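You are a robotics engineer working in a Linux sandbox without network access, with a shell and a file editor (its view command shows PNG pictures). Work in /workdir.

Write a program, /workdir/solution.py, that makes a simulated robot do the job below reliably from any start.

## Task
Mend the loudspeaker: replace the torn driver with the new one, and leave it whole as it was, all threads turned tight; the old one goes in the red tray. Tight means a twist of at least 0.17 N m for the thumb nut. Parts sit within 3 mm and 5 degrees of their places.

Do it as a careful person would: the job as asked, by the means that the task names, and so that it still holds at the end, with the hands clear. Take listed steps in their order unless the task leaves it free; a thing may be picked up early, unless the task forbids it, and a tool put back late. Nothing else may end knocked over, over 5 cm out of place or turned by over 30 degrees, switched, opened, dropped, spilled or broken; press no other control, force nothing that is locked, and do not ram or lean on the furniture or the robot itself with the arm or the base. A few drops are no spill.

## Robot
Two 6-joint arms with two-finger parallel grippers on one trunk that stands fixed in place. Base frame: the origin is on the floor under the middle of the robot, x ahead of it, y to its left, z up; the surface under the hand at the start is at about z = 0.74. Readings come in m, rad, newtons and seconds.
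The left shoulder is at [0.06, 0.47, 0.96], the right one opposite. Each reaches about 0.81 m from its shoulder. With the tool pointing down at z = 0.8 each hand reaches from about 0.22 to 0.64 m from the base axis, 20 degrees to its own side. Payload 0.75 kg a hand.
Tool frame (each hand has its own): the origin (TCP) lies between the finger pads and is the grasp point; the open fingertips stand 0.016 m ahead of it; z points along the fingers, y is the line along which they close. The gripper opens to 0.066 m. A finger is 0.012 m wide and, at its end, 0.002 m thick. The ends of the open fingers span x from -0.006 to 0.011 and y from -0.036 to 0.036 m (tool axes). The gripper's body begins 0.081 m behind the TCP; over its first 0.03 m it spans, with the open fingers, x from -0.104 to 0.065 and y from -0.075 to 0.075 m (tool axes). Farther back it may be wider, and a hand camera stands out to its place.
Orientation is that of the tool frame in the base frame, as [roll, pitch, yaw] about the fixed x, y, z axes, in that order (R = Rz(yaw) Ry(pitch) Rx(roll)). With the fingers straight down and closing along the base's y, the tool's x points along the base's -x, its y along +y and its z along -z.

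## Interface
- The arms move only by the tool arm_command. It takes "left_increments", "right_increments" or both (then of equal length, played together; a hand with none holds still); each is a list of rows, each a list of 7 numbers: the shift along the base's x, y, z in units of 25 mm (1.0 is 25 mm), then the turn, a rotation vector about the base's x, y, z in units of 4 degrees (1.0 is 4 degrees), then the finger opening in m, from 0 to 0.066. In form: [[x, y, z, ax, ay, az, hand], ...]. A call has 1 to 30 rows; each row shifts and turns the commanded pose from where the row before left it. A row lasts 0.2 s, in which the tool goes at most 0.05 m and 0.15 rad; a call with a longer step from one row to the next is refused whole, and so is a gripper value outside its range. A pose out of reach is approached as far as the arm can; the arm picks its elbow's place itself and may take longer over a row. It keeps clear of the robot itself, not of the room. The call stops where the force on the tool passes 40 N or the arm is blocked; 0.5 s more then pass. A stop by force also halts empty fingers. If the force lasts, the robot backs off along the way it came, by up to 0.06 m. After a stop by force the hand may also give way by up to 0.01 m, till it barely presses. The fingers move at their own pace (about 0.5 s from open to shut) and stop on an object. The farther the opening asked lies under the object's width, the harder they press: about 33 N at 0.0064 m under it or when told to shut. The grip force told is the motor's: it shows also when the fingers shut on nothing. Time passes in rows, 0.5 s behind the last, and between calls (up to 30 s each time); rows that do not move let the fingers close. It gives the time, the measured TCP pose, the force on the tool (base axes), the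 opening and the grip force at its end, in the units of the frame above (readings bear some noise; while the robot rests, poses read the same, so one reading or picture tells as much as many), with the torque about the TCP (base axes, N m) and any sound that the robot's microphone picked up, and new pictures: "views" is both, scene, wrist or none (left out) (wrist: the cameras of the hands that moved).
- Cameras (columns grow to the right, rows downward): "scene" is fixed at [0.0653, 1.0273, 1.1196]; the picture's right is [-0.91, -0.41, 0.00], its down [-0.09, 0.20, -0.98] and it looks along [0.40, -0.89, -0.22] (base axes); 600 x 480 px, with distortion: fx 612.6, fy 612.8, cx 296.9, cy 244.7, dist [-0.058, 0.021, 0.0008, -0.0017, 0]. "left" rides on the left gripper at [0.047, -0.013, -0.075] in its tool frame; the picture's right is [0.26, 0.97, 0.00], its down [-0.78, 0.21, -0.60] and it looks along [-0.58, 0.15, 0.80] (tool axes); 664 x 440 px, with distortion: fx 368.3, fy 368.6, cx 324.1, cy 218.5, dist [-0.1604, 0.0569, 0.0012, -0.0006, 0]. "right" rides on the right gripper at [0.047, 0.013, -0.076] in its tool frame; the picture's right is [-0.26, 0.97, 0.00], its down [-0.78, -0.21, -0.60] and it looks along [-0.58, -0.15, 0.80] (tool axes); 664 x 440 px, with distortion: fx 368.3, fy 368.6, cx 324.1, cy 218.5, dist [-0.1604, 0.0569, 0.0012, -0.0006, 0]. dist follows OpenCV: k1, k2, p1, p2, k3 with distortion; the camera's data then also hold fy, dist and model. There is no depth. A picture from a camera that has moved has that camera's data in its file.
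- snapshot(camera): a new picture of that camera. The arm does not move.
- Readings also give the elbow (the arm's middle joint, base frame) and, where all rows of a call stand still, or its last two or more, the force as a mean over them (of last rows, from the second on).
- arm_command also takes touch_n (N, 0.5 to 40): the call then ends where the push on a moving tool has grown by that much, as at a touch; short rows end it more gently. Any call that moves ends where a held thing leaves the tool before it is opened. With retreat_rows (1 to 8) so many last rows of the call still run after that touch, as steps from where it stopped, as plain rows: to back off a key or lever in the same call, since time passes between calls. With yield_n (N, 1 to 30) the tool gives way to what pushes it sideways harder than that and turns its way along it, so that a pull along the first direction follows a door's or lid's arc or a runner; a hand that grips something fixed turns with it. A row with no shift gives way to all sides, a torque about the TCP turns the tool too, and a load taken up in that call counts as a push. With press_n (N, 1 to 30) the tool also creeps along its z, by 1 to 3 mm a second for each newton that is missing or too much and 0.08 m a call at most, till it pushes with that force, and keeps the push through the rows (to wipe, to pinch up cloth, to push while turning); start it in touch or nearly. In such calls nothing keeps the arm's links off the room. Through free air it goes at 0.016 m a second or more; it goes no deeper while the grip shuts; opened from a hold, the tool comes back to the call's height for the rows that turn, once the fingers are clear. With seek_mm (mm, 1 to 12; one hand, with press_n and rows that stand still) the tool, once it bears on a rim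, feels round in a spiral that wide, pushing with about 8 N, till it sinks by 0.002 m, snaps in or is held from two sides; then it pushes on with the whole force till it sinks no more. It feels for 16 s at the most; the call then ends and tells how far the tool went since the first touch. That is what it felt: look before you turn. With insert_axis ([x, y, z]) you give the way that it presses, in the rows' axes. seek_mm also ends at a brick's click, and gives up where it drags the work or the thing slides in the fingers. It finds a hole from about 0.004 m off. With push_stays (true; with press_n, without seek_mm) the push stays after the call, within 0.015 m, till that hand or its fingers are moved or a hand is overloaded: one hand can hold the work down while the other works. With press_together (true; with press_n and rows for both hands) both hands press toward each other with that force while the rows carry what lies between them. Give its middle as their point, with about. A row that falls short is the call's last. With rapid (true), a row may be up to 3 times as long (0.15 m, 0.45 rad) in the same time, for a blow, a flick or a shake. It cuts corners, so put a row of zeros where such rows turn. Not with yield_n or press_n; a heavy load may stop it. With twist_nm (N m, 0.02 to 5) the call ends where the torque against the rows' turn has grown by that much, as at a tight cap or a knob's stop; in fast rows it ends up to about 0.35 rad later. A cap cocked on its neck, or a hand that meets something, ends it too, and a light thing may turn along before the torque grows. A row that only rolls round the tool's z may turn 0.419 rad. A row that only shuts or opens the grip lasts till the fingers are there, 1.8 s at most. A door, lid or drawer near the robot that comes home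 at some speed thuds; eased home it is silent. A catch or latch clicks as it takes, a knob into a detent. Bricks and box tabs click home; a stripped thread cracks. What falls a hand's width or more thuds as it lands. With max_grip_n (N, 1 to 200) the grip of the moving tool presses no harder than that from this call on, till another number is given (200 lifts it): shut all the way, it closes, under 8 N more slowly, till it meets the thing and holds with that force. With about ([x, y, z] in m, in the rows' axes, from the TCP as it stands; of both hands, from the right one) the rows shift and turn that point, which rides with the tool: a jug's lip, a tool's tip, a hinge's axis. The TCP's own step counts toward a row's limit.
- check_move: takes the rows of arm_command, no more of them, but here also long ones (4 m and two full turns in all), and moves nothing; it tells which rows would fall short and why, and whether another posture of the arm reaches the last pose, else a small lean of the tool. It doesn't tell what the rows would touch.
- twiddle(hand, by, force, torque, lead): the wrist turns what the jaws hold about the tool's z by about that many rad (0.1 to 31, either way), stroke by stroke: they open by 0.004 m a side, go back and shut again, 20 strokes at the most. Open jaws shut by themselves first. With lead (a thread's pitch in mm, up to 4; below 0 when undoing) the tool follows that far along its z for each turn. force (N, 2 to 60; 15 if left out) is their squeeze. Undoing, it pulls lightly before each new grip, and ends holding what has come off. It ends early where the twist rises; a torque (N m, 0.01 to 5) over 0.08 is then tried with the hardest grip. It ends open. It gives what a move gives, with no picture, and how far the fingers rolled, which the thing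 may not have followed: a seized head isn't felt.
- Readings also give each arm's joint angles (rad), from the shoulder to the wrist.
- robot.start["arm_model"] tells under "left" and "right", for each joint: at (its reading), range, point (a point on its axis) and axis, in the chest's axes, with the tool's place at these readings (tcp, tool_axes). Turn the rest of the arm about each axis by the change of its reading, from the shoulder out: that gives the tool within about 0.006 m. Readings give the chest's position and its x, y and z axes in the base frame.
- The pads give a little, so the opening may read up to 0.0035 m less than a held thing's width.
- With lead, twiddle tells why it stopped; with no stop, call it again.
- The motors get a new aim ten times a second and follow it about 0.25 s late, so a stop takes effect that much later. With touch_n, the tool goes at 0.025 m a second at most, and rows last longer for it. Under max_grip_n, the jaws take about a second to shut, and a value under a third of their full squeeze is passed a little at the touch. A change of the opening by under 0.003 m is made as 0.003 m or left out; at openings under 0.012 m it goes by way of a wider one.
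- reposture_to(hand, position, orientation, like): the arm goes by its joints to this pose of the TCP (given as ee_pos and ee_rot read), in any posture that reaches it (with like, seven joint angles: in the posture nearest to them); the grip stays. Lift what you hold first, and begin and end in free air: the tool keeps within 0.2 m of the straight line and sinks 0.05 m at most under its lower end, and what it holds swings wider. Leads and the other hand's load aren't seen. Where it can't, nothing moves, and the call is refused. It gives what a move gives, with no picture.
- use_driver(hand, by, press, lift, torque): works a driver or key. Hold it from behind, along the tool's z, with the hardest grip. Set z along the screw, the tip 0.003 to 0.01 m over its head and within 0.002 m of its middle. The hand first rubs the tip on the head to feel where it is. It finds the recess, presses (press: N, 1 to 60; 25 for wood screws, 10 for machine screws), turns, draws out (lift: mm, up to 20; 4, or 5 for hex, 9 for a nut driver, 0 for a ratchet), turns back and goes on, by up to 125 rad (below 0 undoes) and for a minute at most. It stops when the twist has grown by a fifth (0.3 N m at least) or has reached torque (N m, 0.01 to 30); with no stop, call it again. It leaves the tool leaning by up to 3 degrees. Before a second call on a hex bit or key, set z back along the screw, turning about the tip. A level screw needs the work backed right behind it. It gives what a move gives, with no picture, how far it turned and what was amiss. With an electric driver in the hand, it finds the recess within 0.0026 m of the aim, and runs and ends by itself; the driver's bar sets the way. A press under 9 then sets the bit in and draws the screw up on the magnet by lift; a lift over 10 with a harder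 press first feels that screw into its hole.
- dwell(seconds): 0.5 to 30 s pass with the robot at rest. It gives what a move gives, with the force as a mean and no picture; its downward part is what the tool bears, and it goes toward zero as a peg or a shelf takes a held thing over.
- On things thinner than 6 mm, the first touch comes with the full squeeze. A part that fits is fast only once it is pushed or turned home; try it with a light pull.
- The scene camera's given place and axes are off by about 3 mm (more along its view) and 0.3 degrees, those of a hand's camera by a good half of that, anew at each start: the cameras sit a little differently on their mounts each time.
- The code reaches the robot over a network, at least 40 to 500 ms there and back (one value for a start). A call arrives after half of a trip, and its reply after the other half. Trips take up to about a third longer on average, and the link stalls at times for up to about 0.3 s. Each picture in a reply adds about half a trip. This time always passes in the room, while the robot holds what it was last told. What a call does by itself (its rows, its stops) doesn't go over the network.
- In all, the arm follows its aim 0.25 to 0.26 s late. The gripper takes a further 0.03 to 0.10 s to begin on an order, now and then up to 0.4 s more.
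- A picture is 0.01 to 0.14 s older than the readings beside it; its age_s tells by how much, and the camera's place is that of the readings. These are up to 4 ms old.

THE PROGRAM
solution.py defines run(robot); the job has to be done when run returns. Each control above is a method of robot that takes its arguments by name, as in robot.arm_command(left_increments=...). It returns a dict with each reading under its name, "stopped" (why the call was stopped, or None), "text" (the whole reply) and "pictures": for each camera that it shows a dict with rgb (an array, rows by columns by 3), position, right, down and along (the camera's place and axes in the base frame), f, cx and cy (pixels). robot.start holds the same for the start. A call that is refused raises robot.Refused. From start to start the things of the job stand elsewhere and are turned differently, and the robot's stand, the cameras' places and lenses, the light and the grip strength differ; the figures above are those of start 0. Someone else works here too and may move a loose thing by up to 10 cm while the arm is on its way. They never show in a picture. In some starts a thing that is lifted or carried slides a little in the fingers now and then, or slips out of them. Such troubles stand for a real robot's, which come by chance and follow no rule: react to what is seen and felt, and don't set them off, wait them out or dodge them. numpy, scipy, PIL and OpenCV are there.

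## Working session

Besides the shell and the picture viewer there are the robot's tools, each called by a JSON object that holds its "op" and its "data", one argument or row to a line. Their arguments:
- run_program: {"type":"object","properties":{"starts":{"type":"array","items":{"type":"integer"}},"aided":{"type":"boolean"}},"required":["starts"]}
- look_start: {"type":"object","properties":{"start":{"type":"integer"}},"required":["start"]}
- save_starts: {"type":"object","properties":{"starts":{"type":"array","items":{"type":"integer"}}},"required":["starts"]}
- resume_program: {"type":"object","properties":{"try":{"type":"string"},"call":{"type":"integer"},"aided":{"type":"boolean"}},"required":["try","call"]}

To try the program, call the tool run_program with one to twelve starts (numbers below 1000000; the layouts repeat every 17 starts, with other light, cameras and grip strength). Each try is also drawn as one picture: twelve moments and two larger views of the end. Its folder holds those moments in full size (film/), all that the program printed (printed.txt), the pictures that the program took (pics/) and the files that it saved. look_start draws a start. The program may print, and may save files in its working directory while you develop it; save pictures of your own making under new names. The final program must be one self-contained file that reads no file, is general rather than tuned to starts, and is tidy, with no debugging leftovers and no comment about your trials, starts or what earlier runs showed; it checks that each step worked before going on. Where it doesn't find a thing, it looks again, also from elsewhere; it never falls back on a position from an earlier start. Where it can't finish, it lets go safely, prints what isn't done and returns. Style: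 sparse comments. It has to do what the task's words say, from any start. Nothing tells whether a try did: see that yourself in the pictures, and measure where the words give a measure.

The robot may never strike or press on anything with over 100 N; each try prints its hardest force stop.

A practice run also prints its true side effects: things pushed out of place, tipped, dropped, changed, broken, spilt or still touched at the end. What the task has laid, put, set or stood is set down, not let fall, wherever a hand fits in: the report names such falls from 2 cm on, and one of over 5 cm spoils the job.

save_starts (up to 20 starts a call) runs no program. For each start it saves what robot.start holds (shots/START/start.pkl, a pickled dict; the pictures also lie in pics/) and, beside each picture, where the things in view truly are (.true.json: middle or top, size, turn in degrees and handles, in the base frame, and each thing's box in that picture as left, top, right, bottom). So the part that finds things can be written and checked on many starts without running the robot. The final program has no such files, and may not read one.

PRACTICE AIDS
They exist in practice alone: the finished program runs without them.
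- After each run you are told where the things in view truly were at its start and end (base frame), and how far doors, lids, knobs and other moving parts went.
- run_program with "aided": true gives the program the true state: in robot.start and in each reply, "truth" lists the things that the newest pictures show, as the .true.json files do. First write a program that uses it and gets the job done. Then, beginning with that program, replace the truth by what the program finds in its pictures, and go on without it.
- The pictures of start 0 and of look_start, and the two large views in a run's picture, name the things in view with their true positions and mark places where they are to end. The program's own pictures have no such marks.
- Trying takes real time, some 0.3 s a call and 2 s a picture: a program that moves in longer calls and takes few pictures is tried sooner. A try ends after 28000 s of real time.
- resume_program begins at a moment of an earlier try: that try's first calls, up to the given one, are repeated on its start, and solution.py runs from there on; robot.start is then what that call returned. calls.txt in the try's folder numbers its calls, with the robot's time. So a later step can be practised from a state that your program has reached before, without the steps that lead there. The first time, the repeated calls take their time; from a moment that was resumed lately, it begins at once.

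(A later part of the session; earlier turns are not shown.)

```bash
cd /workdir && cat src/f_job.py
```

```text
# ---------------------------------------------------------------- moving the parts

CLEAR = (STUD_TOP + 15) * MM
ABOVE_ALL = 0.08


class Handling(Bench):

    def __init__(self, robot):
        super().__init__(robot)
        self.working, self.home = None, self.cabinet

    def nearer_arm(self, place):
        return min(self.arms, key=lambda arm: np.linalg.norm(place - arm.chain.shoulder) + 0.005 * arm.sign)

    def rise(self, arm):
        """Lifts a hand straight up, till it is above all on the cabinet."""
        height = self.cabinet[2, 3] + ABOVE_ALL - arm.tool()[2, 3]
        if height > 0.008:
            arm.move(arm.within_reach(shifted(arm.tool(), Z * height), 13 * MM), pace=0.015)

    def rest(self, arm):
        self.rise(arm)
        arm.reposture(pose((0.27, 0.40 * arm.sign, 1.02), pointing(-0.3 * arm.sign)))

    def use(self, arm):
        """Gets the other hand out of the way."""
        if self.working is not arm:
            self.rest(self.arms[self.arms[0] is arm])
        self.working = arm

    def travel(self, arm, target, opening=None):
        """The reckoned command strays a little, so it is set anew before the arm stretches out."""
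        arm.aim_known &= arm.chain.slack(arm.read) < arm.chain.slack(target) + 0.1
        arm.regain_aim()
        arm.move(target, opening, pace=0.035)

    def view(self, arm, place, distance):
        """A picture of a place from above, with that place clear of the fingers."""
        self.use(arm)
        self.rise(arm)
        point = apply(arm.mount(), unit(np.array([0, -0.25, 1])) * distance)
        lean = min(arm.lean_for(place, point, 0.04), 40 * DEG)
        target = holding(place, pointing(arm.chain.azimuth(place), lean), point)
        target[2, 3] = max(target[2, 3], self.cabinet[2, 3] + ABOVE_ALL)
        self.travel(arm, arm.within_reach(target, 0.03), OPEN)
        return self.look(arm)

    def views_round(self, near):
        """Places on the table round a point, each with a picture of it."""
        for x, y in (0, 0), (-0.1, 0), (0, -0.17), (0, 0.17), (0.12, 0), (0, -0.35), (0, 0.35):
            place = np.array([near[0] + x, near[1] + y, self.table_height])
            yield place, self.view(self.nearer_arm(place), place, 0.3)

    def search(self, part):
        """Looks for a part round its last place, from one side after the other."""
        self.put(part, "lost", self.place_of(part))
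        near = np.r_[part.where[:2, 3], self.cabinet[2, 3]]
        if np.linalg.norm(near - self.cabinet[:3, 3]) < 0.12:
            if self.spot(self.view(self.nearer_arm(near), near, 0.17), part, near, 0.16):
                return
        if not any(self.spot(picture, part, place, 0.16) for place, picture in self.views_round(near)):
            raise Trouble(f"the {part.name} is not to be found")

    def search_cabinet(self):
        if not any(self.find_cabinet(picture, place, 0.13) for place, picture in self.views_round(self.cabinet[:3, 3])):
            raise Trouble("the loudspeaker is not to be found")

    def search_tray(self):
        pictures, views = [self.scene()], self.views_round(self.cabinet[:3, 3])
        self.find_tray(pictures)
        while self.tray.on == "lost":
            _, picture = next(views, (None, None))
            if picture is None:
                raise Trouble("the red tray is not to be found")
            pictures.insert(0, picture)
            self.find_tray(pictures)

    # ------------------------------------------------------------ choosing a grasp

    def route(self, part, where, on):
        """The poses by which a part leaves that place."""
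        above = shifted(where, Z * (self.cabinet[2, 3] + CLEAR - where[2, 3]))
        if part.foot and on == "studs":
            return [above, shifted(above, self.cabinet[:3, :3] @ [-0.035, 0, part.foot])]
        return [shifted(above, Z * part.foot)]

    def clearance(self, part, tool, opening):
        points = apply(tool, hand_points(opening))
        return min(shape.gap(apply(inv(where), points)) for shape, where in self.things(but=part))

    def best_end(self, arm, part, grasp, where, on, yaws):
        """The cost and the pose of the best of the ways in which a part may be turned at one end of a carry."""
        options = []
        for yaw in yaws:
            turned = where @ level((0, 0, 0), yaw)
            tools = [p @ grasp for p in [turned, *self.route(part, turned, on)]]
            slack = min(map(arm.chain.slack, tools)) / MM
            if slack > 7:
                off = wrap(heading_of(tools[0]) - arm.chain.azimuth(where[:3, 3]))
                load = max(arm.chain.load(tool, part.foot > 0) for tool in tools)
                bend = min(map(arm.chain.bend, np.linspace(*tools[:2], 4))) / DEG
                strain = 0.3 * max(35 - slack, 0) + 5 * max(15 - slack, 0) + 400 * max(load - EASY_LOAD, 0)
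                options.append((3 * off ** 2 + strain + 0.1 * max(28 - bend, 0) ** 2, turned))
        best = np.inf, None
        for cost, turned in sorted(options, key=lambda option: option[0]):
            if cost < best[0]:
                gap = self.clearance(part, turned @ grasp, part.width + 0.012)
                cost += 8 * max(6 - gap / MM, 0) if gap > -MM else np.inf
                best = min(best, (cost, turned), key=lambda option: option[0])
        return best

    def best_goal(self, arm, part, grasp, goal, on):
        step = 180 if on == "studs" and not part.round else 15
        return self.best_end(arm, part, grasp, goal, on, np.arange(0, 360, step) * DEG)

    def choose_grasp(self, arm, part, goal, on):
        """The cost of the best carry with that arm, the tool's pose on the part, and the part's yaw at first."""
        place = self.place_of(part)
        source = level(place[:3, 3], yaw_of(place))
        yaws = np.arange(0, 360, 15 if part.round else 180) * DEG
        best = np.inf, None, None
        for lean in range(0, 54, 2):
            for heading in part.headings * -arm.sign if lean < best[0] else []:
                grasp = holding(part.hold, pointing(heading, lean * DEG))
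                cost, turned = self.best_end(arm, part, grasp, source, part.on, yaws)
                cost += lean + (10 * abs(heading) if on == "studs" else 0)
                if cost < best[0]:
                    cost += self.best_goal(arm, part, grasp, goal, on)[0]
                    best = min(best, (cost, grasp, yaw_of(turned)), key=lambda option: option[0])
        return best

    # ------------------------------------------------------------ picking and placing

    def upright(self, part, yaw):
        """Where the part stands, counted as turned by about that yaw."""
        place = self.place_of(part)
        return level(place[:3, 3], yaw if part.round else yaw + wrap(yaw_of(place) - yaw, np.pi))

    def watch(self, arm, part):
        picture = self.look(arm)
        if part.on is not arm:
            if not part.seen:
                raise Trouble(f"the {part.name} is not where it should be")
        elif not arm.holds(part):
            raise Trouble(f"the {part.name} has left the fingers")
        elif part.share < 0.5:
            sure, where = self.seek(picture, part, self.place_of(part), SLID)
            if sure > max(part.share + 0.1, 0.4):
                self.put(part, arm, where)

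    def seize(self, arm, part, grasp, yaw):
        above = self.route(part, self.upright(part, yaw), part.on)[0]
        self.travel(arm, above @ grasp, part.width + 0.016)
        if above[2, 3] - self.place_of(part)[2, 3] > 0.07:
            self.look(arm)
            self.travel(arm, shifted(self.upright(part, yaw) @ grasp, Z * 0.035))
        self.watch(arm, part)
        target = self.upright(part, yaw) @ grasp
        arm.settle(shifted(target, Z * (arm.tool()[2, 3] - target[2, 3])), PAD, (2, 2, 2, 2, 2, 10), tries=3)
        arm.opening = part.width + 0.012
        arm.sink(target, short=1.5 * MM)
        arm.settle(target, PAD, (1.5, 1.5, 1.5, 1.3, 1.3, 2.5), tries=4)
        arm.grip(0.0)
        if not arm.holds(part):
            raise Trouble(f"the fingers missed the {part.name}")

    def pick(self, arm, part, grasp, yaw):
        self.seize(arm, part, grasp, yaw)
        on, source = part.on, self.upright(part, yaw)
        if on == "table" and part.store is None:
            part.store = source
        self.put(part, arm, source)
        part.where[1, 3] -= apply(part.where, part.hold)[1]
        arm.laden = part.foot > 0
        self.lift(arm, part, source, on)

    def lift(self, arm, part, source, on):
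        above, *onward = self.route(part, source, on)
        for _ in range(5):
            if on == "studs":
                arm.climb(self.tool_for(part, above), part.where[:3, 3])
                self.jostled()
            else:
                arm.move(self.tool_for(part, above), pace=0.02)
            self.watch(arm, part)
            if apply(self.place_of(part), part.holes)[:, 2].min() > above[2, 3] - 6 * MM:
                break
        else:
            raise Trouble(f"the {part.name} would not come free")
        for where in onward:
            arm.move(self.tool_for(part, where))

    def bring(self, arm, part, goal, on):
        for where in self.route(part, goal, on)[::-1]:
            self.travel(arm, self.tool_for(part, where))
        self.watch(arm, part)

    def tool_for(self, part, where):
        """The tool's pose that puts the held part there. The turn of a round part about its axis doesn't count."""
        target = where @ inv(part.where)
        if part.round:
            target = where @ level((0, 0, 0), yaw_of(where) - heading_of(target)) @ inv(part.where)
        return target

    def let_go(self, arm, part, on):
        self.put(part, on, self.place_of(part))
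        arm.laden = False
        arm.grip(part.width + 0.012)
        self.jostled()

    def withdraw(self, arm, part):
        height = self.cabinet[2, 3] + CLEAR - self.place_of(part)[2, 3]
        arm.move(shifted(arm.tool(), Z * (0.04 if height > 0.07 else height)), pace=0.012)
        self.watch(arm, part)
        self.rise(arm)

    def set_down(self, part, on, place, yaw):
        arm, goal = part.on, level(place[:3, 3], yaw)
        if on == "table":
            self.travel(arm, shifted(self.tool_for(part, goal), Z * 0.02))
        short = 0.6 * MM if on == "baffle" else -12 * MM
        if arm.sink(self.tool_for(part, goal), part.where[:3, 3], short) and on == "table":
            raise Trouble(f"there is nothing under the {part.name}")
        self.let_go(arm, part, on)
        self.withdraw(arm, part)

    def height_of(self, part):
        """How high the highest of the part's holes is above the baffle."""
        return apply(inv(self.cabinet) @ self.place_of(part), part.holes)[:, 2].max()

    def slip_on(self, part, yaw, end):
        """Puts a held part over the studs, lowers it to that height and lets go."""
        arm = part.on

        def at(height):
            return self.tool_for(part, level(apply(self.cabinet, np.r_[part.seat[:2, 3], height]), yaw))

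        def entered():
            return self.height_of(part) < (STUD_TOP - 2.5) * MM

        turns = (1.5, 1.5, 5) if part.round else (1, 1, 0.4)
        for _ in range(6):
            point = part.where[:3, 3]
            arm.settle(at(CLEAR), point, (*turns, 2, 2, 5), tries=3)
            arm.sink(at(STUD_TOP * MM), point, 6 * MM, (*turns, 1.2, 1.2, 1.5))
            self.watch(arm, part)
            point = part.where[:3, 3]
            over = shifted(at(STUD_TOP * MM), arm.rise()[1] * 4 * MM)
            for _ in range(6):
                if entered() or arm.settle(over, point, (*turns, 0.7, 0.7, 3), tries=1):
                    break
            for depth in 4 * MM, 8 * MM:
                free = arm.sink(at(STUD_TOP * MM), point, -depth, (*turns, 0.9, 0.9, 1.5))
                self.jostled()
                self.watch(arm, part)
                if entered() or not free:
                    break
            if entered():
                break
            arm.climb(at(CLEAR), part.where[:3, 3])
            self.watch(arm, part)
        else:
            raise Trouble(f"the {part.name} would not go over the studs")
        arm.sink(at(end), part.where[:3, 3], 0.6 * MM, None)
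        self.let_go(arm, part, "studs")

    def best_carry(self, part, goal, on, arms=None):
        nearer = self.nearer_arm((self.place_of(part) + goal)[:3, 3] / 2)
        options = [(*self.choose_grasp(arm, part, goal, on), arm) for arm in arms or self.arms]
        return min(options, key=lambda option: option[0] + 3 * (option[3] is not nearer))

    def fetch(self, part, on, place, arms=None):
        """Brings a part above a place, which a function gives in the base frame. Gives its yaw there."""
        if not part.held:
            cost, grasp, yaw, arm = self.best_carry(part, place(), on, arms)
            if cost == np.inf:
                raise Trouble(f"the {part.name} is out of reach")
            self.use(arm)
            self.pick(arm, part, grasp, yaw)
        goal = self.best_goal(part.on, part, self.tool_for(part, np.eye(4)), place(), on)[1]
        if goal is None:
            raise Trouble(f"the {part.name} cannot be brought to its place")
        self.bring(part.on, part, goal, on)
        return yaw_of(goal)


# ---------------------------------------------------------------- the job

THREAD, PITCH = 6.3 * MM, 1 * MM
TIGHT = 0.31
ATTEMPTS = 8
HARD_CARRY = 100
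AROUND_NUT, NUT_GRIP = 36 * MM, 11 * MM
ON_AXIS = np.array([0, 0, 11]) * MM
SPOTS = np.array([(-52, 67), (-70, 28), (38, 70), (69, 38)]) * MM


class Job(Handling):

    def nut_arm(self, nut):
        return self.nearer_arm((self.cabinet @ nut.seat)[:3, 3])

    def turns_from_seat(self, nut):
        return (nut.where[2, 3] - nut.seat[2, 3]) / PITCH

    def turned(self, nut, by):
        nut.where[2, 3] = np.clip(nut.where[2, 3] - by / (2 * np.pi) * PITCH, nut.seat[2, 3], nut.seat[2, 3] + THREAD)
        self.jostled()

    def on_nut(self, arm, nut, above=0.0):
        """The tool's pose round a nut, in the middle of a stroke."""
        centre = apply(self.cabinet, nut.seat[:3, 3]) + Z * (NUT_GRIP + 0.25 * PITCH * self.turns_from_seat(nut))
        heading, lean = arm.chain.azimuth(centre), arm.lean_for(centre, ON_AXIS, 20 * MM)
        if lean > 25 * DEG:
            raise Trouble(f"the {nut.name} is out of reach")
        outward = np.interp(lean, [0, 12 * DEG], [0.5 * MM, 1.6 * MM]) - 0.4 * above
        return holding(centre + turn(Z * heading) @ [outward, 0, above], pointing(heading, lean), ON_AXIS)

    def swing(self, arm, nut):
        """How far the wrist may roll either way: the pads of a leaning hand turn askew as it rolls."""
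        lean = np.arccos(-self.on_nut(arm, nut)[2, 2].clip(-1, 1))
        return np.arcsin(min(5 * DEG / (lean + 1e-6), 0.86))

    def reach_nut(self, arm, nut):
        self.use(arm)
        if np.linalg.norm(arm.miss(self.on_nut(arm, nut))[0]) > 0.012:
            self.travel(arm, self.on_nut(arm, nut, 0.05), 0.04)
            self.watch(arm, nut)
            self.travel(arm, self.on_nut(arm, nut, 0.018))
            self.watch(arm, nut)
            arm.move(self.on_nut(arm, nut), pace=0.01)
            self.watch(arm, nut)

    def wind_to(self, arm, nut, angle):
        """Centres the open fingers on a nut, with the wrist rolled to that angle."""
        target = self.on_nut(arm, nut)
        if np.linalg.norm(arm.miss(target, ON_AXIS)[0][:2]) > 7 * MM:
            raise Trouble(f"the fingers are off the {nut.name}")
        arm.regain_aim()
        if abs(angle - arm.q[5]) > 0.1:
            arm.rows(arm.rolled(angle - arm.q[5], arm.eased()))
        target = target @ level((0, 0, 0), yaw_of(inv(target) @ arm.tool()))
        limits = np.array([3, 3, 5, 1.4, 1.4, 2.6 + 0.25 * self.turns_from_seat(nut)])
        for leeway in 1, 1.2, 1.4, 1.4:
            if leeway > 1 or np.linalg.norm(arm.miss(target)[1]) > 2.5 * DEG:
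                arm.move(target, pace=0.01)
            if arm.settle(target, ON_AXIS, limits * leeway, tries=3):
                return
        raise Trouble(f"the fingers would not settle round the {nut.name}")

    def homeward(self, nut):
        """A small pull on a stud, against the cabinet's wandering under the strokes."""
        back = ((self.home - self.cabinet) @ nut.seat)[:3, 3] * [1, 1, 0]
        return unit(back) * np.interp(np.linalg.norm(back), [6 * MM, 16 * MM], [0, 3 * MM])

    def spin(self, arm, nut, by):
        """Turns a nut toward that angle, clockwise, by as many strokes as fit in one call. Gives the turns made."""
        swing = self.swing(arm, nut)
        half = np.clip(by / 2, -swing, swing)
        self.wind_to(arm, nut, -half)
        high = -arm.miss(self.on_nut(arm, nut), ON_AXIS * Z)[0][2]
        start = shifted(arm.eased(), self.homeward(nut) - Z * np.clip(high, 0, 3 * MM))
        there = arm.rolled(2 * half, start)
        aims = [start] * 2 + there + there[-1:] + arm.rolled(-2 * half, there[-1])
        shut = 0.0 if by < 0 and self.turns_from_seat(nut) < 0.4 else nut.width - 4 * MM
        openings = [AROUND_NUT] + [shut] * (1 + len(there)) + [AROUND_NUT] * (1 + len(there))
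        count = min(30 // len(aims), round(by / half / 2))
        arm.rows(aims * count, openings * count)
        self.turned(nut, 2 * half * count)
        self.watch(arm, nut)
        return abs(half) * count / np.pi

    def undo(self, nut):
        arm = self.nut_arm(nut)
        self.reach_nut(arm, nut)
        near_top = 0.0
        for _ in range(50):
            high = self.turns_from_seat(nut) > 4.7
            near_top += high * self.spin(arm, nut, -2 * np.pi)
            if high and near_top > 2.3:
                self.wind_to(arm, nut, 0)
                return self.rise(arm)
        raise Trouble(f"the {nut.name} would not come off")

    def tighten(self, arm, nut):
        """One slow stroke, feeling the twist at each step. Tells whether the full twist was reached."""
        swing = self.swing(arm, nut)
        self.wind_to(arm, nut, -swing)
        arm.grip(0.0)
        twists, tight = [0.08] * 5, False
        while not tight and arm.holds(nut) and arm.q[5] < swing + np.interp(twists[-1], [0.08, 0.2], [0, 0.3]):
            step = np.interp(twists[-1], [0.06, 0.1, TIGHT - 0.03, TIGHT + 0.03], [0.25, 0.16, 0.06, 0.01])
            arm.rows(arm.rolled(step, arm.aim))
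            twists.append(arm.torque[2])
            tight = np.mean(twists[-2:]) > TIGHT or np.mean(twists[-5:]) > TIGHT - 0.05
        arm.grip(AROUND_NUT)
        self.turned(nut, arm.q[5] + swing)
        self.watch(arm, nut)
        return tight

    def do_up(self, nut):
        arm = self.nut_arm(nut)
        self.reach_nut(arm, nut)
        for _ in range(50):
            left = self.turns_from_seat(nut) - 0.45
            if left > 0.1:
                self.spin(arm, nut, left * 2 * np.pi)
            elif self.tighten(arm, nut) and self.turns_from_seat(nut) < 0.8:
                return self.rise(arm)
        raise Trouble(f"the {nut.name} would not turn tight")

    # ------------------------------------------------------------ the steps

    def survey(self):
        start = self.robot.start
        scene = Picture(start["pictures"]["scene"])
        for arm in self.arms:
            arm.calibrate_mount(arm.picture(start))
        if self.find_cabinet(scene, self.cabinet[:3, 3], 0.25):
            pictures = [self.look(arm, arm.picture(start)) for arm in self.arms]
        else:
            self.search_cabinet()
            pictures = [self.look(self.working)]
        self.home = self.cabinet
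        self.find_tray(pictures + [scene])
        if not any(self.spot(p, self.new, p.camera[:3, 3] + 0.15 * X, 0.3) for p in pictures[::-1]):
            self.put(self.new, "lost", self.cabinet)

    def park(self, part):
        """Stands a nut or a sleeve on the baffle, in the first free spot on its hand's side."""
        arm = part.on if part.held else self.nearer_arm(self.place_of(part)[:3, 3])
        others = [other.where[:3, 3] for other in self.parts if other.on == "baffle"]
        spots = [np.array([x, y * side, 0]) for side in (arm.sign, -arm.sign) for x, y in SPOTS]
        spot = pose(next(s for s in spots if all(np.linalg.norm(s - other) > 0.035 for other in others)))
        yaw = self.fetch(part, "baffle", lambda: self.cabinet @ spot, [arm])
        self.set_down(part, "baffle", self.cabinet @ spot, yaw)

    def put_aside(self, part, arms=None):
        """Stands a part at its store, its place on the table."""
        self.set_down(part, "table", part.store, self.fetch(part, "table", lambda: part.store, arms))

    def bare_spot(self, arm, part, places, cost):
        """Views places on the table till a spot shows at which the cost, a function of the free room, is finite."""
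        away = np.abs(MAP - self.cabinet[:3, 3])
        row = (away[..., 0] < 0.1) & (away[..., 1] < 0.6)
        pictures = []
        for x, y in places:
            pictures.append(self.view(arm, np.array([x, y, self.table_height]), 0.38))
            costs = cost(free_room(pictures, self.table_height, row))
            if costs.min() < np.inf:
                return pose(MAP.reshape(-1, 3)[costs.argmin()] + Z * (self.table_height + part.foot))

    def spot_aside(self, arm, part):
        middle, out = self.cabinet[:3, 3], arm.chain.distances(MAP)
        near = np.where((out > 0.24) & (out < 0.5), 0.2 * np.abs(MAP - middle).sum(2), np.inf)
        places = [(middle[0] - 0.03, middle[1] + aside * arm.sign) for aside in (0.48, 0.3, 0.62)]
        return self.bare_spot(arm, part, places, lambda room: np.where(room > 0.095, near - room.clip(0, 0.13), np.inf))

    def spot_between(self, arm, part):
        far = np.maximum(*(each.chain.distances(MAP) for each in self.arms))
        beside = np.linalg.norm((np.abs(apply(inv(self.cabinet), MAP)[..., :2]) - CABINET_HALF).clip(0), axis=2)
        cost = np.where((far < 0.65) & (beside > 0.08), far - 0.5 * beside, np.inf)
        places = [(self.cabinet[0, 3] - 0.1, y * arm.sign) for y in (0.05, -0.05, 0.15)]
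        return self.bare_spot(arm, part, places, lambda room: np.where(room > 0.04, cost - 0.5 * room, np.inf))

    def take_off_nut(self, nut):
        if nut.on == "studs":
            self.undo(nut)
        if nut.on != "baffle":
            self.park(nut)

    def take_off_sleeve(self, sleeve):
        if sleeve.on != "baffle":
            self.park(sleeve)

    def take_off_guard(self, guard):
        first = self.nearer_arm(self.cabinet[:3, 3] - 0.02 * Y)
        for arm in sorted(self.arms, key=lambda arm: arm is not first):
            if guard.store is None:
                guard.store = self.spot_aside(arm, guard)
        if guard.store is None:
            raise Trouble("there is no room on the table for the guard")
        if guard.on != "table":
            self.put_aside(guard, [self.nearer_arm(guard.store[:3, 3])])

    def tray_place(self):
        return pose(np.r_[self.tray.where[:2, 3], self.table_height + TRAY_FLOOR + self.torn.foot])

    def hand_over(self, torn):
        """Where no arm can bear the torn driver all the way, one stands it on the table for the other."""
        self.search_tray()
        if torn.held or self.best_carry(torn, self.tray_place(), "table")[0] > HARD_CARRY:
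            if torn.store is None:
                torn.store = self.spot_between(self.nearer_arm(self.tray.where[:3, 3]), torn)
            if torn.store is not None:
                self.put_aside(torn)

    def in_tray(self, part):
        place = apply(inv(self.tray.where), self.place_of(part)[:3, 3])
        return part.on == "table" and (np.abs(place[:2]) < TRAY_SIZE / 2 - 0.045).all()

    def discard(self, torn):
        if not self.in_tray(torn):
            yaw = self.fetch(torn, "table", self.tray_place)
            if self.find_tray([self.scene()]):
                yaw = self.fetch(torn, "table", self.tray_place)
            self.set_down(torn, "table", self.tray_place(), yaw)
            self.find_tray([self.scene()])
        if not self.in_tray(torn):
            raise Trouble("the torn driver is not in the tray")

    def seated(self, part):
        return part.on == "studs" and np.linalg.norm(part.where[:3, 3] - part.seat[:3, 3]) < 2.5 * MM

    def put_on(self, part):
        if part.on == "lost":
            self.search(part)
        if not self.seated(part):
            self.slip_on(part, self.fetch(part, "studs", lambda: self.cabinet @ part.seat), part.seat[2, 3])
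            self.withdraw(self.working, part)
        if not self.seated(part):
            raise Trouble(f"the {part.name} is not seated")

    def screw_on(self, nut):
        if nut.on != "studs":
            start = shifted(nut.seat, Z * THREAD)
            self.slip_on(nut, self.fetch(nut, "studs", lambda: self.cabinet @ start), start[2, 3])
        self.do_up(nut)

    def recover(self, part):
        """Gets the hand clear and finds out where the part has got to."""
        arm, place = self.working, self.place_of(part)
        if part.on is arm and arm.holds(part):
            over_seat = np.linalg.norm((place - self.cabinet @ part.seat)[:2, 3]) < 0.015
            return self.lift(arm, part, level(place[:3, 3], yaw_of(place)), "studs" if over_seat else "table")
        self.put(part, "lost", place)
        arm.laden = False
        arm.grip(part.width + 0.012)
        self.rise(arm)
        self.look(arm)
        if not self.cabinet_seen and np.linalg.norm(place[:3, 3] - self.cabinet[:3, 3]) < 0.15:
            self.search_cabinet()
            self.look(self.working)
        self.search(part)

    def insist(self, step, part):
        for attempt in range(ATTEMPTS):
            try:
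                if attempt:
                    self.recover(part)
                return step(part)
            except (Trouble, np.linalg.LinAlgError) as trouble:
                if attempt == ATTEMPTS - 1:
                    raise
                print(f"Trying again, as {trouble}")

    def empty_hand(self, part):
        """Sets a held part down: in its usual place if that can be done, else right where it is."""
        arm = part.on
        with suppress(Trouble):
            self.recover(part)
            (self.park if part.round else self.discard if part is self.torn else self.put_aside)(part)
        if part.held:
            with suppress(Trouble):
                arm.rows([shifted(arm.aim, -0.25 * Z)], touch_n=10)
            self.let_go(arm, part, "lost")

    def stand_clear(self):
        for part in self.parts:
            with suppress(Trouble):
                if part.held:
                    self.empty_hand(part)
        for arm in self.arms:
            for _ in range(3):
                with suppress(Trouble):
                    self.rest(arm)
                    break

    def steps(self):
        plan = [("take off", self.take_off_nut, self.nuts), ("take off", self.take_off_guard, [self.guard]),
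                ("take off", self.take_off_sleeve, self.sleeves), ("reach", self.hand_over, [self.torn]),
                ("discard", self.discard, [self.torn]),
                ("put on", self.put_on, [self.new, *self.sleeves[::-1], self.guard]),
                ("screw on", self.screw_on, self.nuts[::-1])]
        return [(f"{words} the {part.name}", step, part) for words, step, parts in plan for part in parts]


def run(robot):
    job = Job(robot)
    left = job.steps()
    try:
        job.survey()
        while left:
            job.insist(*left[0][1:])
            left.pop(0)
        print("The loudspeaker is mended and the torn driver is in the red tray.")
    except Exception as trouble:
        print(f"Stopped, as {trouble}. Not done: {', '.join(words for words, _, _ in left)}.")
    if job.working:
        job.stand_clear()
```

```bash
cd /workdir && cat src/e_bench.py
```

```text
# ---------------------------------------------------------------- what is where

WORK_AREA = np.array([0.47, 0, 0.74])
FIXED = spread(1e-3, 1e-3, 1e-3, 1e-3)
SEATED = spread(0.2, 0.7, 0.6, 0.2)
THREADED = spread(0.3, 0.1, 0.15, 0.6)
RESTING = spread(0.4, 2, 1.5, 0.4)
ON_TABLE = spread(0.8, 3, 4.5, 2.5)
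SLID = spread(6, 6, 5, 6)
GRIPPED = np.diag(np.r_[np.array([1.2, 5, 1.5]) * DEG, np.array([1.5, 0.5, 1.5]) * MM] ** 2)


class Part:
    """A loose part. Its pose is given in the frame of what carries it: "studs", "baffle", "table" or an arm."""

    def __init__(self, name, shape, seat=(0, 0, 0), hold=0, width=0, foot=0, holes=(0,), headings=None):
        self.name, self.shape = name, shape
        self.seat, self.hold, self.width = pose(np.array(seat) * MM), Z * hold * MM, width * MM
        self.foot, self.holes = foot * MM, np.outer(holes, Y) * MM
        self.round, self.headings = headings is None, np.array(headings or [0]) * DEG
        self.on, self.where = "studs", self.seat
        self.store = None
        self.share = self.sought = 0.0

    @property
    def held(self):
        return isinstance(self.on, Arm)

    @property
    def seen(self):
        return self.share > 0.4 and self.sought > 15


class Bench:
    """Keeps track of the cabinet and the parts through the hands' cameras."""

    def __init__(self, robot):
        self.robot = robot
        self.calibration = Calibration()
        self.calibration.set_cabinet(WORK_AREA + Z * CABINET_HEIGHT * MM, 0)
        self.arms = [Arm(robot, side, self.calibration) for side in ("left", "right")]
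        self.cabinet_shape = cabinet_shape()
        studs = {"left": STUD_Y, "right": -STUD_Y}
        nut, sleeve, driver = nut_shape(), sleeve_shape(), driver_shape()
        self.nuts = [Part(k + " nut", nut, (0, y, 31), 8, 25) for k, y in studs.items()]
        self.sleeves = [Part(k + " sleeve", sleeve, (0, y, 4), 12, 15) for k, y in studs.items()]
        ears = STUD_Y, -STUD_Y
        self.guard = Part("guard", guard_shape(), (0, 0, 26), 13, 31, 0, ears, [0])
        self.torn, self.new = (Part(k + " driver", driver, (0, 0, 0), 3, 20, DRIVER_FOOT, ears, headings)
                               for k, headings in (("torn", [0, 20, 30, 40, 50]), ("new", [10, 20, 30, 40])))
        self.tray = Part("red tray", tray_shape(), headings=[0])
        self.new.on = self.tray.on = "lost"
        self.parts = self.nuts + self.sleeves + [self.guard, self.torn, self.new, self.tray]
        self.cabinet_seen = False

    @property
    def cabinet(self):
        return self.calibration.cabinet()

    @property
    def table_height(self):
        return self.cabinet[2, 3] - CABINET_HEIGHT * MM

    def place_of(self, part):
        if part.held:
            return part.on.tool() @ part.where
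        return part.where if part.on in ("table", "lost") else self.cabinet @ part.where

    def jostled(self):
        self.calibration.loosen_cabinet(1.5 * MM, 1 * DEG)

    def look(self, arm, picture=None):
        """Takes a picture and corrects the calibration and the poses of all that it shows."""
        picture = picture or arm.picture()
        calibration = self.calibration
        expected = calibration.expect(lambda state: inv(arm.camera(state)) @ calibration.cabinet(state))
        fit = Fit()
        fit.add("camera", arm.camera(), FIXED)
        fit.add("cabinet", *expected[:2], self.cabinet_shape, on="camera")
        for part in self.parts:
            place, yaw = part.where[:3, 3], yaw_of(part.where)
            if part.on is arm:
                moved = adjoint(inv(part.where) @ pose(PAD))
                fit.add(part.name, inv(arm.mount()) @ part.where, moved @ GRIPPED @ moved.T, part.shape, on="camera")
            elif part.on == "studs":
                fit.add(part.name, level([*part.seat[:2, 3], place[2]], yaw), THREADED if part in self.nuts else SEATED,
                        part.shape, on="cabinet")
            elif part.on == "baffle":
                fit.add(part.name, level([*place[:2], part.foot], yaw), RESTING, part.shape, on="cabinet")
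            elif part.on == "table" and np.linalg.norm(place - arm.camera()[:3, 3]) < 0.33:
                fit.add(part.name, level(place, yaw), ON_TABLE, part.shape)
        fit.view(picture, "camera", fit.shapes)
        fit.solve()
        self.cabinet_seen = fit.support["cabinet"][0] > 25 and fit.share("cabinet") > 0.35
        if self.cabinet_seen:
            calibration.learn(expected, fit.between("camera", "cabinet"), fit.doubt("camera", "cabinet"))
        for part in self.parts:
            part.share = part.sought = 0.0
            if part.name in fit.poses:
                part.share, part.sought = fit.share(part.name), fit.support[part.name][1]
                if part.seen and part.on in ("studs", "baffle"):
                    part.where = fit.between("cabinet", part.name)
                elif part.seen:
                    part.where = (arm.mount() if part.on is arm else arm.camera()) @ fit.between("camera", part.name)
        picture.camera = arm.camera()
        return picture

    def scene(self):
        return Picture(self.robot.snapshot(camera="scene")["pictures"]["scene"])

    def things(self, but=None):
        """The shapes and poses of all that is known, but one part."""
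        return [(self.cabinet_shape, self.cabinet)] + [(part.shape, self.place_of(part)) for part in self.parts
                                                       if part is not but and part.on != "lost"]

    def seek(self, picture, part, where, doubt):
        """Looks for a part about a pose. Gives how sure that is, from 0 to 1, and the pose that fits."""
        fit = Fit()
        fit.add("camera", picture.camera, FIXED)
        for number, (shape, place) in enumerate(self.things(but=part)):
            fit.add(number, place, FIXED, shape)
        fit.add(part.name, where, doubt, part.shape)
        fit.view(picture, "camera", [part.name])
        fit.solve()
        found, sought = fit.support[part.name]
        return found / (sought + 10), fit.poses[part.name]

    def put(self, part, on, where):
        """Notes what carries a part, and its pose in the base frame."""
        part.on, part.where = on, np.eye(4)
        part.where = inv(self.place_of(part)) @ where

    def find_cabinet(self, picture, near, reach):
        """Looks for the cabinet, with what stands on it, within that reach of a place. Tells whether it was found."""
        middle = pose(np.r_[near[:2], self.cabinet[2, 3]])
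        found = [(-np.inf, 0, middle)]
        for rough in sweep(picture, self.cabinet_shape, middle, reach, np.arange(-40, 50, 10) * DEG, [], 3):
            for yaw in yaw_of(rough), wrap(yaw_of(rough) + np.pi / 2, np.pi):
                fit = Fit()
                fit.add("camera", picture.camera, FIXED)
                fit.add("cabinet", level(rough[:3, 3], yaw), spread(0.2, 4, 10, 2), self.cabinet_shape)
                for part in self.parts:
                    if part.on in ("studs", "baffle"):
                        fit.add(part.name, part.where, SEATED, part.shape, on="cabinet")
                fit.view(picture, "camera", fit.shapes)
                found.append((fit.solve(2), fit.share("cabinet"), fit.poses["cabinet"]))
        _, share, where = max(found, key=lambda f: f[0])
        if share > 0.3:
            self.calibration.set_cabinet(np.r_[where[:2, 3], middle[2, 3]], yaw_of(where))
        return share > 0.3

    def find_tray(self, pictures):
        """Finds the tray by its colour, then by its edges in the first picture. Tells whether it is in a new place."""
        yaws, scores = match_rectangle(redness(pictures, self.table_height + 0.02), TRAY_SIZE)
        best = np.unravel_index(scores.argmax(), scores.shape)
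        if scores[best] < 0.5:
            return False
        if self.tray.on == "table":
            near = np.linalg.norm(MAP - self.tray.where[:3, 3] * [1, 1, 0], axis=2) < 0.015
            if scores[:, near].max(initial=0) > scores[best] - 0.12:
                return False
        starts = [level(MAP[best[1:]] + Z * self.table_height, yaws[best[0]] + more) for more in (0, np.pi / 2)]
        sure, where = max((self.seek(pictures[0], self.tray, start, spread(0.3, 5, 12, 2)) for start in starts),
                          key=lambda f: f[0])
        self.put(self.tray, "table", where if sure > 0.35 else starts[0])
        return True

    def spot(self, picture, part, near, reach):
        """Looks for an upright part on the studs, the baffle and the table. Tells whether it was found."""
        things, cabinet = self.things(but=part), self.cabinet
        planes = [("table", level([*near[:2], self.table_height + part.foot]), reach)]
        planes += [("baffle", cabinet, 0.085)] * part.round
        coarse, fine = (np.arange(0, 1 if part.round else 180, step) * DEG for step in (60, 5))
        found = [(*self.seek(picture, part, cabinet @ part.seat, spread(1, 2, 1.5, 3)), "studs")]
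        for on, middle, reach in planes:
            for where in sweep(picture, part.shape, middle, reach, coarse, things, 3):
                out = apply(inv(cabinet), where[:3, 3])[:2]
                if (np.abs(out).max() < 0.085) == (on == "baffle") and np.linalg.norm(out) > 0.052:
                    for turned in sweep(picture, part.shape, where, 0, fine, things, 1):
                        found.append((*self.seek(picture, part, turned, spread(0.5, 4, 4, 2)), on))
        taken = [where[:3, 3] for shape, where in things if shape is part.shape]
        for sure, where, on in sorted(found, key=lambda f: -f[0]):
            if sure > 0.45 and all(np.linalg.norm(where[:3, 3] - place) > 0.6 * part.shape.size for place in taken):
                self.put(part, on, where)
                return True
        return False
```

```bash
cd /workdir && diff -u src_040/d_arm.py src/d_arm.py; diff -u src_040/e_bench.py src/e_bench.py; diff -u src_040/f_job.py src/f_job.py; cat ed.py; cat t34.py; cat t36.py; cat v/sol_nuts.py
```

```text
--- src_040/d_arm.py	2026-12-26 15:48:28.335028355 +0000
+++ src/d_arm.py	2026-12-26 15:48:28.376376826 +0000
@@ -264,8 +264,9 @@
                          [2, sinking, -2 - 6 * self.laden, 3, 3, 3]]) * 1e-3
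 
     def eased(self):
-        """The command under which the arm pushes least."""
-        return self.chain.at(self.q + self.band(self.q).mean(0))
+        """The command under which the arm pushes least. It errs downward, as a grip tends to lift the hand."""
+        low, high = self.band(self.q)
+        return self.chain.at(self.q + low + (high - low) * [0.5, 0.7, 0.7, 0.5, 0.5, 0.5])
 
     def lead(self, q, least=0.004):
         """The joint angles to command, so that the joints come to rest at q."""
@@ -290,7 +291,10 @@
             self.reposture(self.tool())
 
     def move(self, target, opening=None, pace=0.025, most_lead=np.inf):
-        """One straight move. Its first row takes up the friction, so that all joints start together."""
+        """One straight move. Its first row takes up the friction, so that all joints start together.
+
+        A wide turn follows the joints. That tilts the hand on the way, so it is lifted by what a held part may dip.
+        """
         if opening is not None:
             self.opening = opening
         q = self.plan(target)
@@ -303,9 +307,12 @@
         wide = rolled > 1.5
         heave = (first[1] - last[1]) * (self.chain.load(self.read, self.laden) > EASY_LOAD)
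         count = int(max(np.linalg.norm(shift) / pace, (wide * rolled + np.linalg.norm(spin)) / 0.13, heave / 0.02)) + 1
-        aims = [pose(start[:3, 3] + t * shift,
-                     self.chain.at(first + t * (last - first))[:3, :3] if wide else start[:3, :3] @ turn(t * spin))
-                for t in np.linspace(0, 1, count + 1)]
+        aims = []
+        for t in np.linspace(0, 1, count + 1):
+            straight = start[:3, :3] @ turn(t * spin)
+            axes = self.chain.at(first + t * (last - first))[:3, :3] if wide else straight
+            dip = 0.08 * np.linalg.norm((axes @ straight.T)[2, :2])
+            aims.append(pose(start[:3, 3] + t * shift + Z * dip, axes))
         self.rows(aims + [end])
 
     def rolled(self, by, start):
@@ -390,7 +397,7 @@
         return abs(self.width - part.width) < 4 * MM
 
     def grip(self, opening):
-        self.rows([self.aim] * 2, [opening] * 2)
+        self.rows([self.eased()] * 3, [self.opening, opening, opening])
 
     def picture(self, reply=None):
         picture = Picture((reply or self.robot.snapshot(camera=self.side))["pictures"][self.side])
--- src_040/e_bench.py	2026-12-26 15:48:28.334186933 +0000
+++ src/e_bench.py	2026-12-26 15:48:28.380549032 +0000
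@@ -176,7 +176,8 @@
         found = [(*self.seek(picture, part, cabinet @ part.seat, spread(1, 2, 1.5, 3)), "studs")]
         for on, middle, reach in planes:
             for where in sweep(picture, part.shape, middle, reach, coarse, things, 3):
-                if (np.abs(apply(inv(cabinet), where[:3, 3])[:2]).max() < 0.085) == (on == "baffle"):
+                out = apply(inv(cabinet), where[:3, 3])[:2]
+                if (np.abs(out).max() < 0.085) == (on == "baffle") and np.linalg.norm(out) > 0.052:
                     for turned in sweep(picture, part.shape, where, 0, fine, things, 1):
                         found.append((*self.seek(picture, part, turned, spread(0.5, 4, 4, 2)), on))
         taken = [where[:3, 3] for shape, where in things if shape is part.shape]
--- src_040/f_job.py	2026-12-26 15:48:28.336613477 +0000
+++ src/f_job.py	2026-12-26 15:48:28.380063512 +0000
@@ -10,7 +10,7 @@
 
     def __init__(self, robot):
         super().__init__(robot)
-        self.working = None
+        self.working, self.home = None, self.cabinet
 
     def nearer_arm(self, place):
         return min(self.arms, key=lambda arm: np.linalg.norm(place - arm.chain.shoulder) + 0.005 * arm.sign)
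@@ -32,6 +32,8 @@
         self.working = arm
 
     def travel(self, arm, target, opening=None):
+        """The reckoned command strays a little, so it is set anew before the arm stretches out."""
+        arm.aim_known &= arm.chain.slack(arm.read) < arm.chain.slack(target) + 0.1
         arm.regain_aim()
         arm.move(target, opening, pace=0.035)
 
@@ -206,7 +208,7 @@
     def let_go(self, arm, part, on):
         self.put(part, on, self.place_of(part))
         arm.laden = False
-        arm.rows([arm.eased()] * 3, [0.0] + [part.width + 0.012] * 2)
+        arm.grip(part.width + 0.012)
         self.jostled()
 
     def withdraw(self, arm, part):
@@ -289,7 +291,7 @@
 
 THREAD, PITCH = 6.3 * MM, 1 * MM
 TIGHT = 0.31
-ATTEMPTS = 5
+ATTEMPTS = 8
 HARD_CARRY = 100
 AROUND_NUT, NUT_GRIP = 36 * MM, 11 * MM
 ON_AXIS = np.array([0, 0, 11]) * MM
@@ -310,7 +312,7 @@
 
     def on_nut(self, arm, nut, above=0.0):
         """The tool's pose round a nut, in the middle of a stroke."""
-        centre = apply(self.cabinet, nut.seat[:3, 3]) + Z * (NUT_GRIP + 0.5 * PITCH * self.turns_from_seat(nut))
+        centre = apply(self.cabinet, nut.seat[:3, 3]) + Z * (NUT_GRIP + 0.25 * PITCH * self.turns_from_seat(nut))
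         heading, lean = arm.chain.azimuth(centre), arm.lean_for(centre, ON_AXIS, 20 * MM)
         if lean > 25 * DEG:
             raise Trouble(f"the {nut.name} is out of reach")
@@ -341,7 +343,7 @@
         if abs(angle - arm.q[5]) > 0.1:
             arm.rows(arm.rolled(angle - arm.q[5], arm.eased()))
         target = target @ level((0, 0, 0), yaw_of(inv(target) @ arm.tool()))
-        limits = np.array([3, 3, 5, 1.4, 1.4, 2.6 + 0.4 * self.turns_from_seat(nut)])
+        limits = np.array([3, 3, 5, 1.4, 1.4, 2.6 + 0.25 * self.turns_from_seat(nut)])
         for leeway in 1, 1.2, 1.4, 1.4:
             if leeway > 1 or np.linalg.norm(arm.miss(target)[1]) > 2.5 * DEG:
                 arm.move(target, pace=0.01)
@@ -349,12 +351,18 @@
                 return
         raise Trouble(f"the fingers would not settle round the {nut.name}")
 
+    def homeward(self, nut):
+        """A small pull on a stud, against the cabinet's wandering under the strokes."""
+        back = ((self.home - self.cabinet) @ nut.seat)[:3, 3] * [1, 1, 0]
+        return unit(back) * np.interp(np.linalg.norm(back), [6 * MM, 16 * MM], [0, 3 * MM])
+
     def spin(self, arm, nut, by):
         """Turns a nut toward that angle, clockwise, by as many strokes as fit in one call. Gives the turns made."""
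         swing = self.swing(arm, nut)
         half = np.clip(by / 2, -swing, swing)
         self.wind_to(arm, nut, -half)
-        start = arm.eased()
+        high = -arm.miss(self.on_nut(arm, nut), ON_AXIS * Z)[0][2]
+        start = shifted(arm.eased(), self.homeward(nut) - Z * np.clip(high, 0, 3 * MM))
         there = arm.rolled(2 * half, start)
         aims = [start] * 2 + there + there[-1:] + arm.rolled(-2 * half, there[-1])
         shut = 0.0 if by < 0 and self.turns_from_seat(nut) < 0.4 else nut.width - 4 * MM
@@ -416,6 +424,7 @@
         else:
             self.search_cabinet()
             pictures = [self.look(self.working)]
+        self.home = self.cabinet
         self.find_tray(pictures + [scene])
         if not any(self.spot(p, self.new, p.camera[:3, 3] + 0.15 * X, 0.3) for p in pictures[::-1]):
             self.put(self.new, "lost", self.cabinet)
def sub(f,a,b,n=1):
    s=open(f).read(); assert a in s,(f,a); open(f,'w').write(s.replace(a,b,n))
def between(f,a,b,new):
    s=open(f).read(); i=s.index(a); j=s.index(b,i) if b else len(s); open(f,'w').write(s[:i]+new+s[j:])
A,B,C,D,E,J=['src/'+n for n in('a_geom.py','b_shapes.py','c_vision.py','d_arm.py','e_bench.py','f_job.py')]
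import re,glob,sys,numpy as np
rows=[]
for f in sorted(sum([glob.glob(f'runs/{p}*/log.txt') for p in sys.argv[1:]],[])):
    L=open(f,errors='ignore').read().split('\n'); z=[]; step=None; out={}
    for l in L:
        if l.startswith('====='): step=l.split()[1]
        m=re.match(r'\s+#\d+ t\d+ \w+ (\w) n(\d+) d\[([^\]]*)\].*-> \[([^\]]*)\]',l)
        if m: z.append((float(m.group(4).split()[2]),float(m.group(3).split()[2])))
        m=re.match(r'\s+spin ([\d.-]+) -> ([\d.-]+) miss \[([^\]]*)\] lean ([\d.]+)',l)
        if m:
            a,b=float(m.group(1)),float(m.group(2)); mz=float(m.group(3).split()[2])
            out.setdefault(step,[]).append(f'{b:.1f}:{z[-1][0]-z[-2][0]:+.0f}/{-mz:+.0f}')
            rows.append((int(step),a,b,z[-1][0]-z[-2][0],-mz,z[-1][1],float(m.group(4))))
    for k in '0','1':
        if k in out: print(f.split('/')[1][4:],k,' '.join(out[k][-7:]))
r=np.array(rows)
for name,s in ('undo',r[:,0]<2),('top',(r[:,0]<2)&(r[:,1]>4.7)),('do',r[:,0]>2):
    print(name,s.sum(),'drift',np.percentile(r[s,3],[1,5,25,50,75,95,99]).round(1),'high',np.percentile(r[s,4],[1,5,25,50,75,95,99]).round(1))
import re,glob,sys,numpy as np
np.set_printoptions(precision=2,suppress=True,linewidth=150)
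rows=[]
for f in sorted(sum([glob.glob(f'runs/{p}*/log.txt') for p in sys.argv[1:]],[])):
    L=open(f,errors='ignore').read().split('\n'); step=None; miss=None; per={}; yaw=0
    for l in L:
        if l.startswith('====='): step=int(l.split()[1]); miss=None
        m=re.search(r'TRUTH loudspeaker cabinet \[.*\] ([\d.-]+)',l)
        if m: yaw=np.radians((float(m.group(1))+180)%180-90)
        m=re.match(r'\s+#\d+ t\d+ \w+ (\w) n(\d+) d\[([^\]]*)\].*-> \[([^\]]*)\]',l)
        if m: arm=m.group(1); prev=globals().get('pos'); pos=np.array(m.group(4).split(),float); cmd=np.array(m.group(3).split(),float); n=int(m.group(2))
        m=re.match(r'\s+corr \[[^\]]*\] > \[([^\]]*)\]',l)
        if m: miss=np.array(m.group(1).split(),float)[3:]
        m=re.match(r'\s+miss \[([^\]]*)\]',l)
        if m: miss=np.array(m.group(1).split(),float)
        m=re.match(r'\s+spin ([\d.-]+) -> ([\d.-]+) miss \[([^\]]*)\] lean ([\d.]+) .* cab \[([^\]]*)\]',l)
        if m:
            c=np.array(m.group(5).split(),float); sy=67 if step in(0,12) else -67
            d=np.array([c[0]-np.radians(c[2])*sy,c[1]]); R=lambda a:np.array([[np.cos(a),-np.sin(a)],[np.sin(a),np.cos(a)]])
            az=np.arctan2(pos[1]-(470 if arm=='l' else -470),pos[0]-60)
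            d=R(-az)@R(yaw)@d; h=R(-az)@(pos-prev)[:2]; cm=R(-az)@cmd[:2]
            after=np.array(m.group(3).split(),float)
            if miss is not None and n>20:
                rows.append(np.r_[step,d,miss[:2],h,cm,float(m.group(4)),float(m.group(1)),after[:2]]); per.setdefault(step,[]).append(np.r_[d,miss[:2]])
            miss=after
    print(f.split('/')[1][4:],*[f'| {k}: {np.sum(v,0)[:2].round()}' for k,v in per.items()])
r=np.array(rows)
for st in 0,1,11,12:
    s=r[r[:,0]==st]; print(st,len(s),'mean d',s[:,1:3].mean(0),'sd',s[:,1:3].std(0),'miss',s[:,3:5].mean(0),s[:,3:5].std(0),'hand',s[:,5:7].mean(0))
    A=np.c_[s[:,3:5],s[:,7:9],s[:,9]/10,np.ones(len(s))]; x=np.linalg.lstsq(A,s[:,1:3],rcond=None)[0]; print('   out',x[:,0],'side',x[:,1],'res',(s[:,1:3]-A@x).std(0))
print('hand out/side vs cmd out/side, miss out/side, const')
A=np.c_[r[:,7:9],r[:,3:5],np.ones(len(r))]; x=np.linalg.lstsq(A,r[:,5:7],rcond=None)[0]; print(x.T,'sd',r[:,5:7].std(0),'res',(r[:,5:7]-A@x).std(0),'cmd sd',r[:,7:9].std(0),r[:,7:9].mean(0))
print('miss after out',np.percentile(r[:,11],[1,5,25,50,75,95,99]),'side',np.percentile(r[:,12],[1,5,25,50,75,95,99]))
for a,b in (-9,-3),(-3,-2),(-2,-1),(-1,0),(0,1),(1,2),(2,3),(3,9):
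    s=(r[:,7]>a)&(r[:,7]<=b); print(a,b,s.sum(),'hand out %.1f sd %.1f'%(r[s,5].mean(),r[s,5].std()))
import sys; sys.path.insert(0,'/workdir')
from harness import *
def run(robot):
    rec,b=begin(robot)
    try:
        for nut in b.nuts:
            say('===== undo',nut.name); b.undo(nut); rec.show('nut','cab')
            say('===== do_up',nut.name); b.do_up(nut); rec.show('nut','cab')
        both('DONE')
    except Trouble as t: both('TROUBLE',t)
    for a in b.arms: b.rest(a)
```

```bash
cd /workdir && python3 t34.py 041 | tail -30; python3 t34.py 040 | tail -3; python3 t36.py 038 040 | tail -16
```

```text
start24 0 4.1:+0/-2 4.7:-1/-4 5.2:-2/-0 5.8:-1/-1 6.2:-1/-2 6.0:-1/-3 6.1:-1/-0
start24 1 4.1:+0/-2 4.6:-0/-3 5.3:+0/-3 5.7:+1/-2 5.7:+0/-2 5.8:-0/-2 5.7:+0/-2
start26 0 4.3:-2/-2 5.0:-3/-3 5.6:-2/-3 5.8:-1/-4 5.9:-4/-4 6.2:-2/-4 5.8:-3/-3
start26 1 6.1:-2/-3 5.7:-2/-5 5.7:-1/-1 5.7:-3/-5 5.8:-1/-3 5.8:-3/-3 5.8:-5/-6
start27 0 4.0:-0/-3 4.6:+0/-2 5.1:+0/-2 5.7:+0/-2 6.2:-0/-2 5.8:-1/-2 6.2:+0/-2
start27 1 3.7:+4/+1 4.2:+4/+3 4.8:-0/-1 5.4:+0/-0 5.5:-0/-1 5.9:-0/-1 5.5:+0/-0
start30 0 4.1:+0/+0 4.7:-3/-2 5.3:-1/-3 5.9:+0/-2 6.2:+0/-2 5.9:-1/-0 6.2:+0/-0
start30 1 4.8:+1/+0 5.1:+0/+1 5.2:+1/+1 5.4:-3/-3 5.6:-0/+1 6.0:-0/+1 6.1:-3/-2
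start33 0 3.9:+0/-2 4.5:-1/-3 5.1:-2/-3 5.7:+0/-3 5.9:-1/-3 6.0:+0/-2 5.8:-1/+0
start33 1 4.4:-2/-1 4.8:-1/-2 5.2:-3/-5 5.5:-3/-3 5.8:-3/-1 5.9:-5/-4 6.0:-1/+2
start34 0 3.9:+0/-2 4.5:-0/-3 5.0:-0/-3 5.7:+0/-3 6.1:-0/-3 6.0:+0/-3 5.8:-0/-4
start34 1 4.2:+2/+1 4.5:+0/+2 5.3:+0/+2 5.5:+1/+1 5.5:+1/+2 5.7:+0/-2 5.7:+0/-1
start35 0 5.7:-1/-3 5.8:-3/-4 5.9:+1/+0 6.0:-2/-1 5.9:+2/+0 5.9:-2/-2 6.1:-0/-0
start35 1 4.0:+0/-2 4.5:-0/-2 5.0:-1/-3 5.7:-0/-3 6.2:-1/-3 6.1:-1/-1 6.1:-2/-2
start36 0 4.0:-1/-2 4.5:+0/-2 5.0:-0/-2 5.6:+0/-2 6.3:+1/-1 6.2:+0/-1 6.3:+0/-1
start36 1 4.1:-0/-2 4.6:-1/-2 5.2:-1/-4 5.4:-2/-0 5.6:+0/-1 5.8:-2/-2 5.7:+0/-2
start37 0 4.8:-3/-4 5.2:-3/-2 5.5:-2/-4 5.7:-4/-7 6.0:-2/-3 5.9:-1/-1 5.8:-2/-2
start37 1 4.0:+0/-1 4.5:-0/-1 5.0:+0/-1 5.6:+0/-1 5.8:-1/-2 5.9:-0/-1 5.9:+0/-1
start38 0 3.9:+0/-1 4.5:-2/-2 5.0:-3/-0 5.7:-0/-1 6.2:-0/-2 5.9:-0/-2 6.0:+0/-2
start38 1 4.2:-0/-2 4.7:+0/-1 5.3:-0/-2 5.6:+0/-1 5.4:+0/-1 5.6:+0/-1 5.6:+0/-0
start40 0 4.7:-4/-2 5.0:+1/-0 5.3:-4/-3 5.7:-2/-2 5.8:-2/-4 6.0:-2/-1 5.9:-2/-3
start40 1 4.0:-1/-2 4.5:-1/-3 5.1:-1/-3 5.7:-0/-0 5.8:-1/-1 5.8:-2/-1 5.9:-1/-2
undo 346 drift [-4.9 -3.6 -1.6 -0.5  0.2  1.4  3.1] high [-5.8 -3.9 -2.6 -1.5 -0.5  1.3  2. ]
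top 107 drift [-5.  -3.7 -2.  -0.6  0.1  0.9  1.4] high [-6.3 -4.6 -2.9 -1.8 -0.8  0.8  1.6]
do 209 drift [-6.6 -4.4 -2.4 -1.3 -0.5  0.8  1.7] high [-7.6 -5.2 -2.8 -1.6 -0.4  1.4  2. ]
undo 368 drift [-2.8 -1.4  0.2  0.9  1.8  3.9  5.1] high [-3.7 -2.3 -0.3  1.   2.6  5.3  7.3]
top 109 drift [-2.2 -1.   0.5  1.   2.   3.9  5. ] high [-2.9 -1.6  0.3  1.6  3.1  6.1  7.1]
do 282 drift [-2.6 -1.7 -0.1  0.8  1.9  3.8  5. ] high [-4.1 -2.2  0.1  1.8  3.3  5.6  7.4]
11 231 mean d [ 0.02 -0.5 ] sd [0.71 0.64] miss [-0.02  0.06] [0.69 0.55] hand [-0.03 -0.27]
   out [-0.24  0.08  0.2  -0.19  0.06 -0.06] side [ 0.32 -0.17 -0.09  0.1   0.04 -0.47] res [0.49 0.55]
12 305 mean d [0.13 0.2 ] sd [0.48 0.36] miss [-0.    0.13] [0.73 0.52] hand [ 0. -0.]
   out [-0.14  0.12  0.   -0.08  0.14 -0.03] side [-0.11  0.01 -0.04 -0.   -0.11  0.31] res [0.45 0.35]
hand out/side vs cmd out/side, miss out/side, const
[[ 0.42 -0.08  0.02 -0.11  0.04]
 [-0.07  0.36 -0.11  0.23  0.11]] sd [0.88 0.78] res [0.73 0.69] cmd sd [1.15 0.98] [0.28 0.2 ]
miss after out [-2.4 -1.7 -0.8 -0.2  0.7  1.8  2.8] side [-2.7  -1.54 -0.7  -0.1   0.5   1.34  2.03]
-9 -3 15 hand out -3.7 sd 2.0
-3 -2 21 hand out -0.9 sd 0.8
-2 -1 85 hand out -0.4 sd 0.9
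-1 0 406 hand out -0.1 sd 0.7
0 1 541 hand out 0.3 sd 0.7
1 2 211 hand out 0.5 sd 0.6
2 3 72 hand out 0.7 sd 0.6
3 9 22 hand out 1.1 sd 0.5
```

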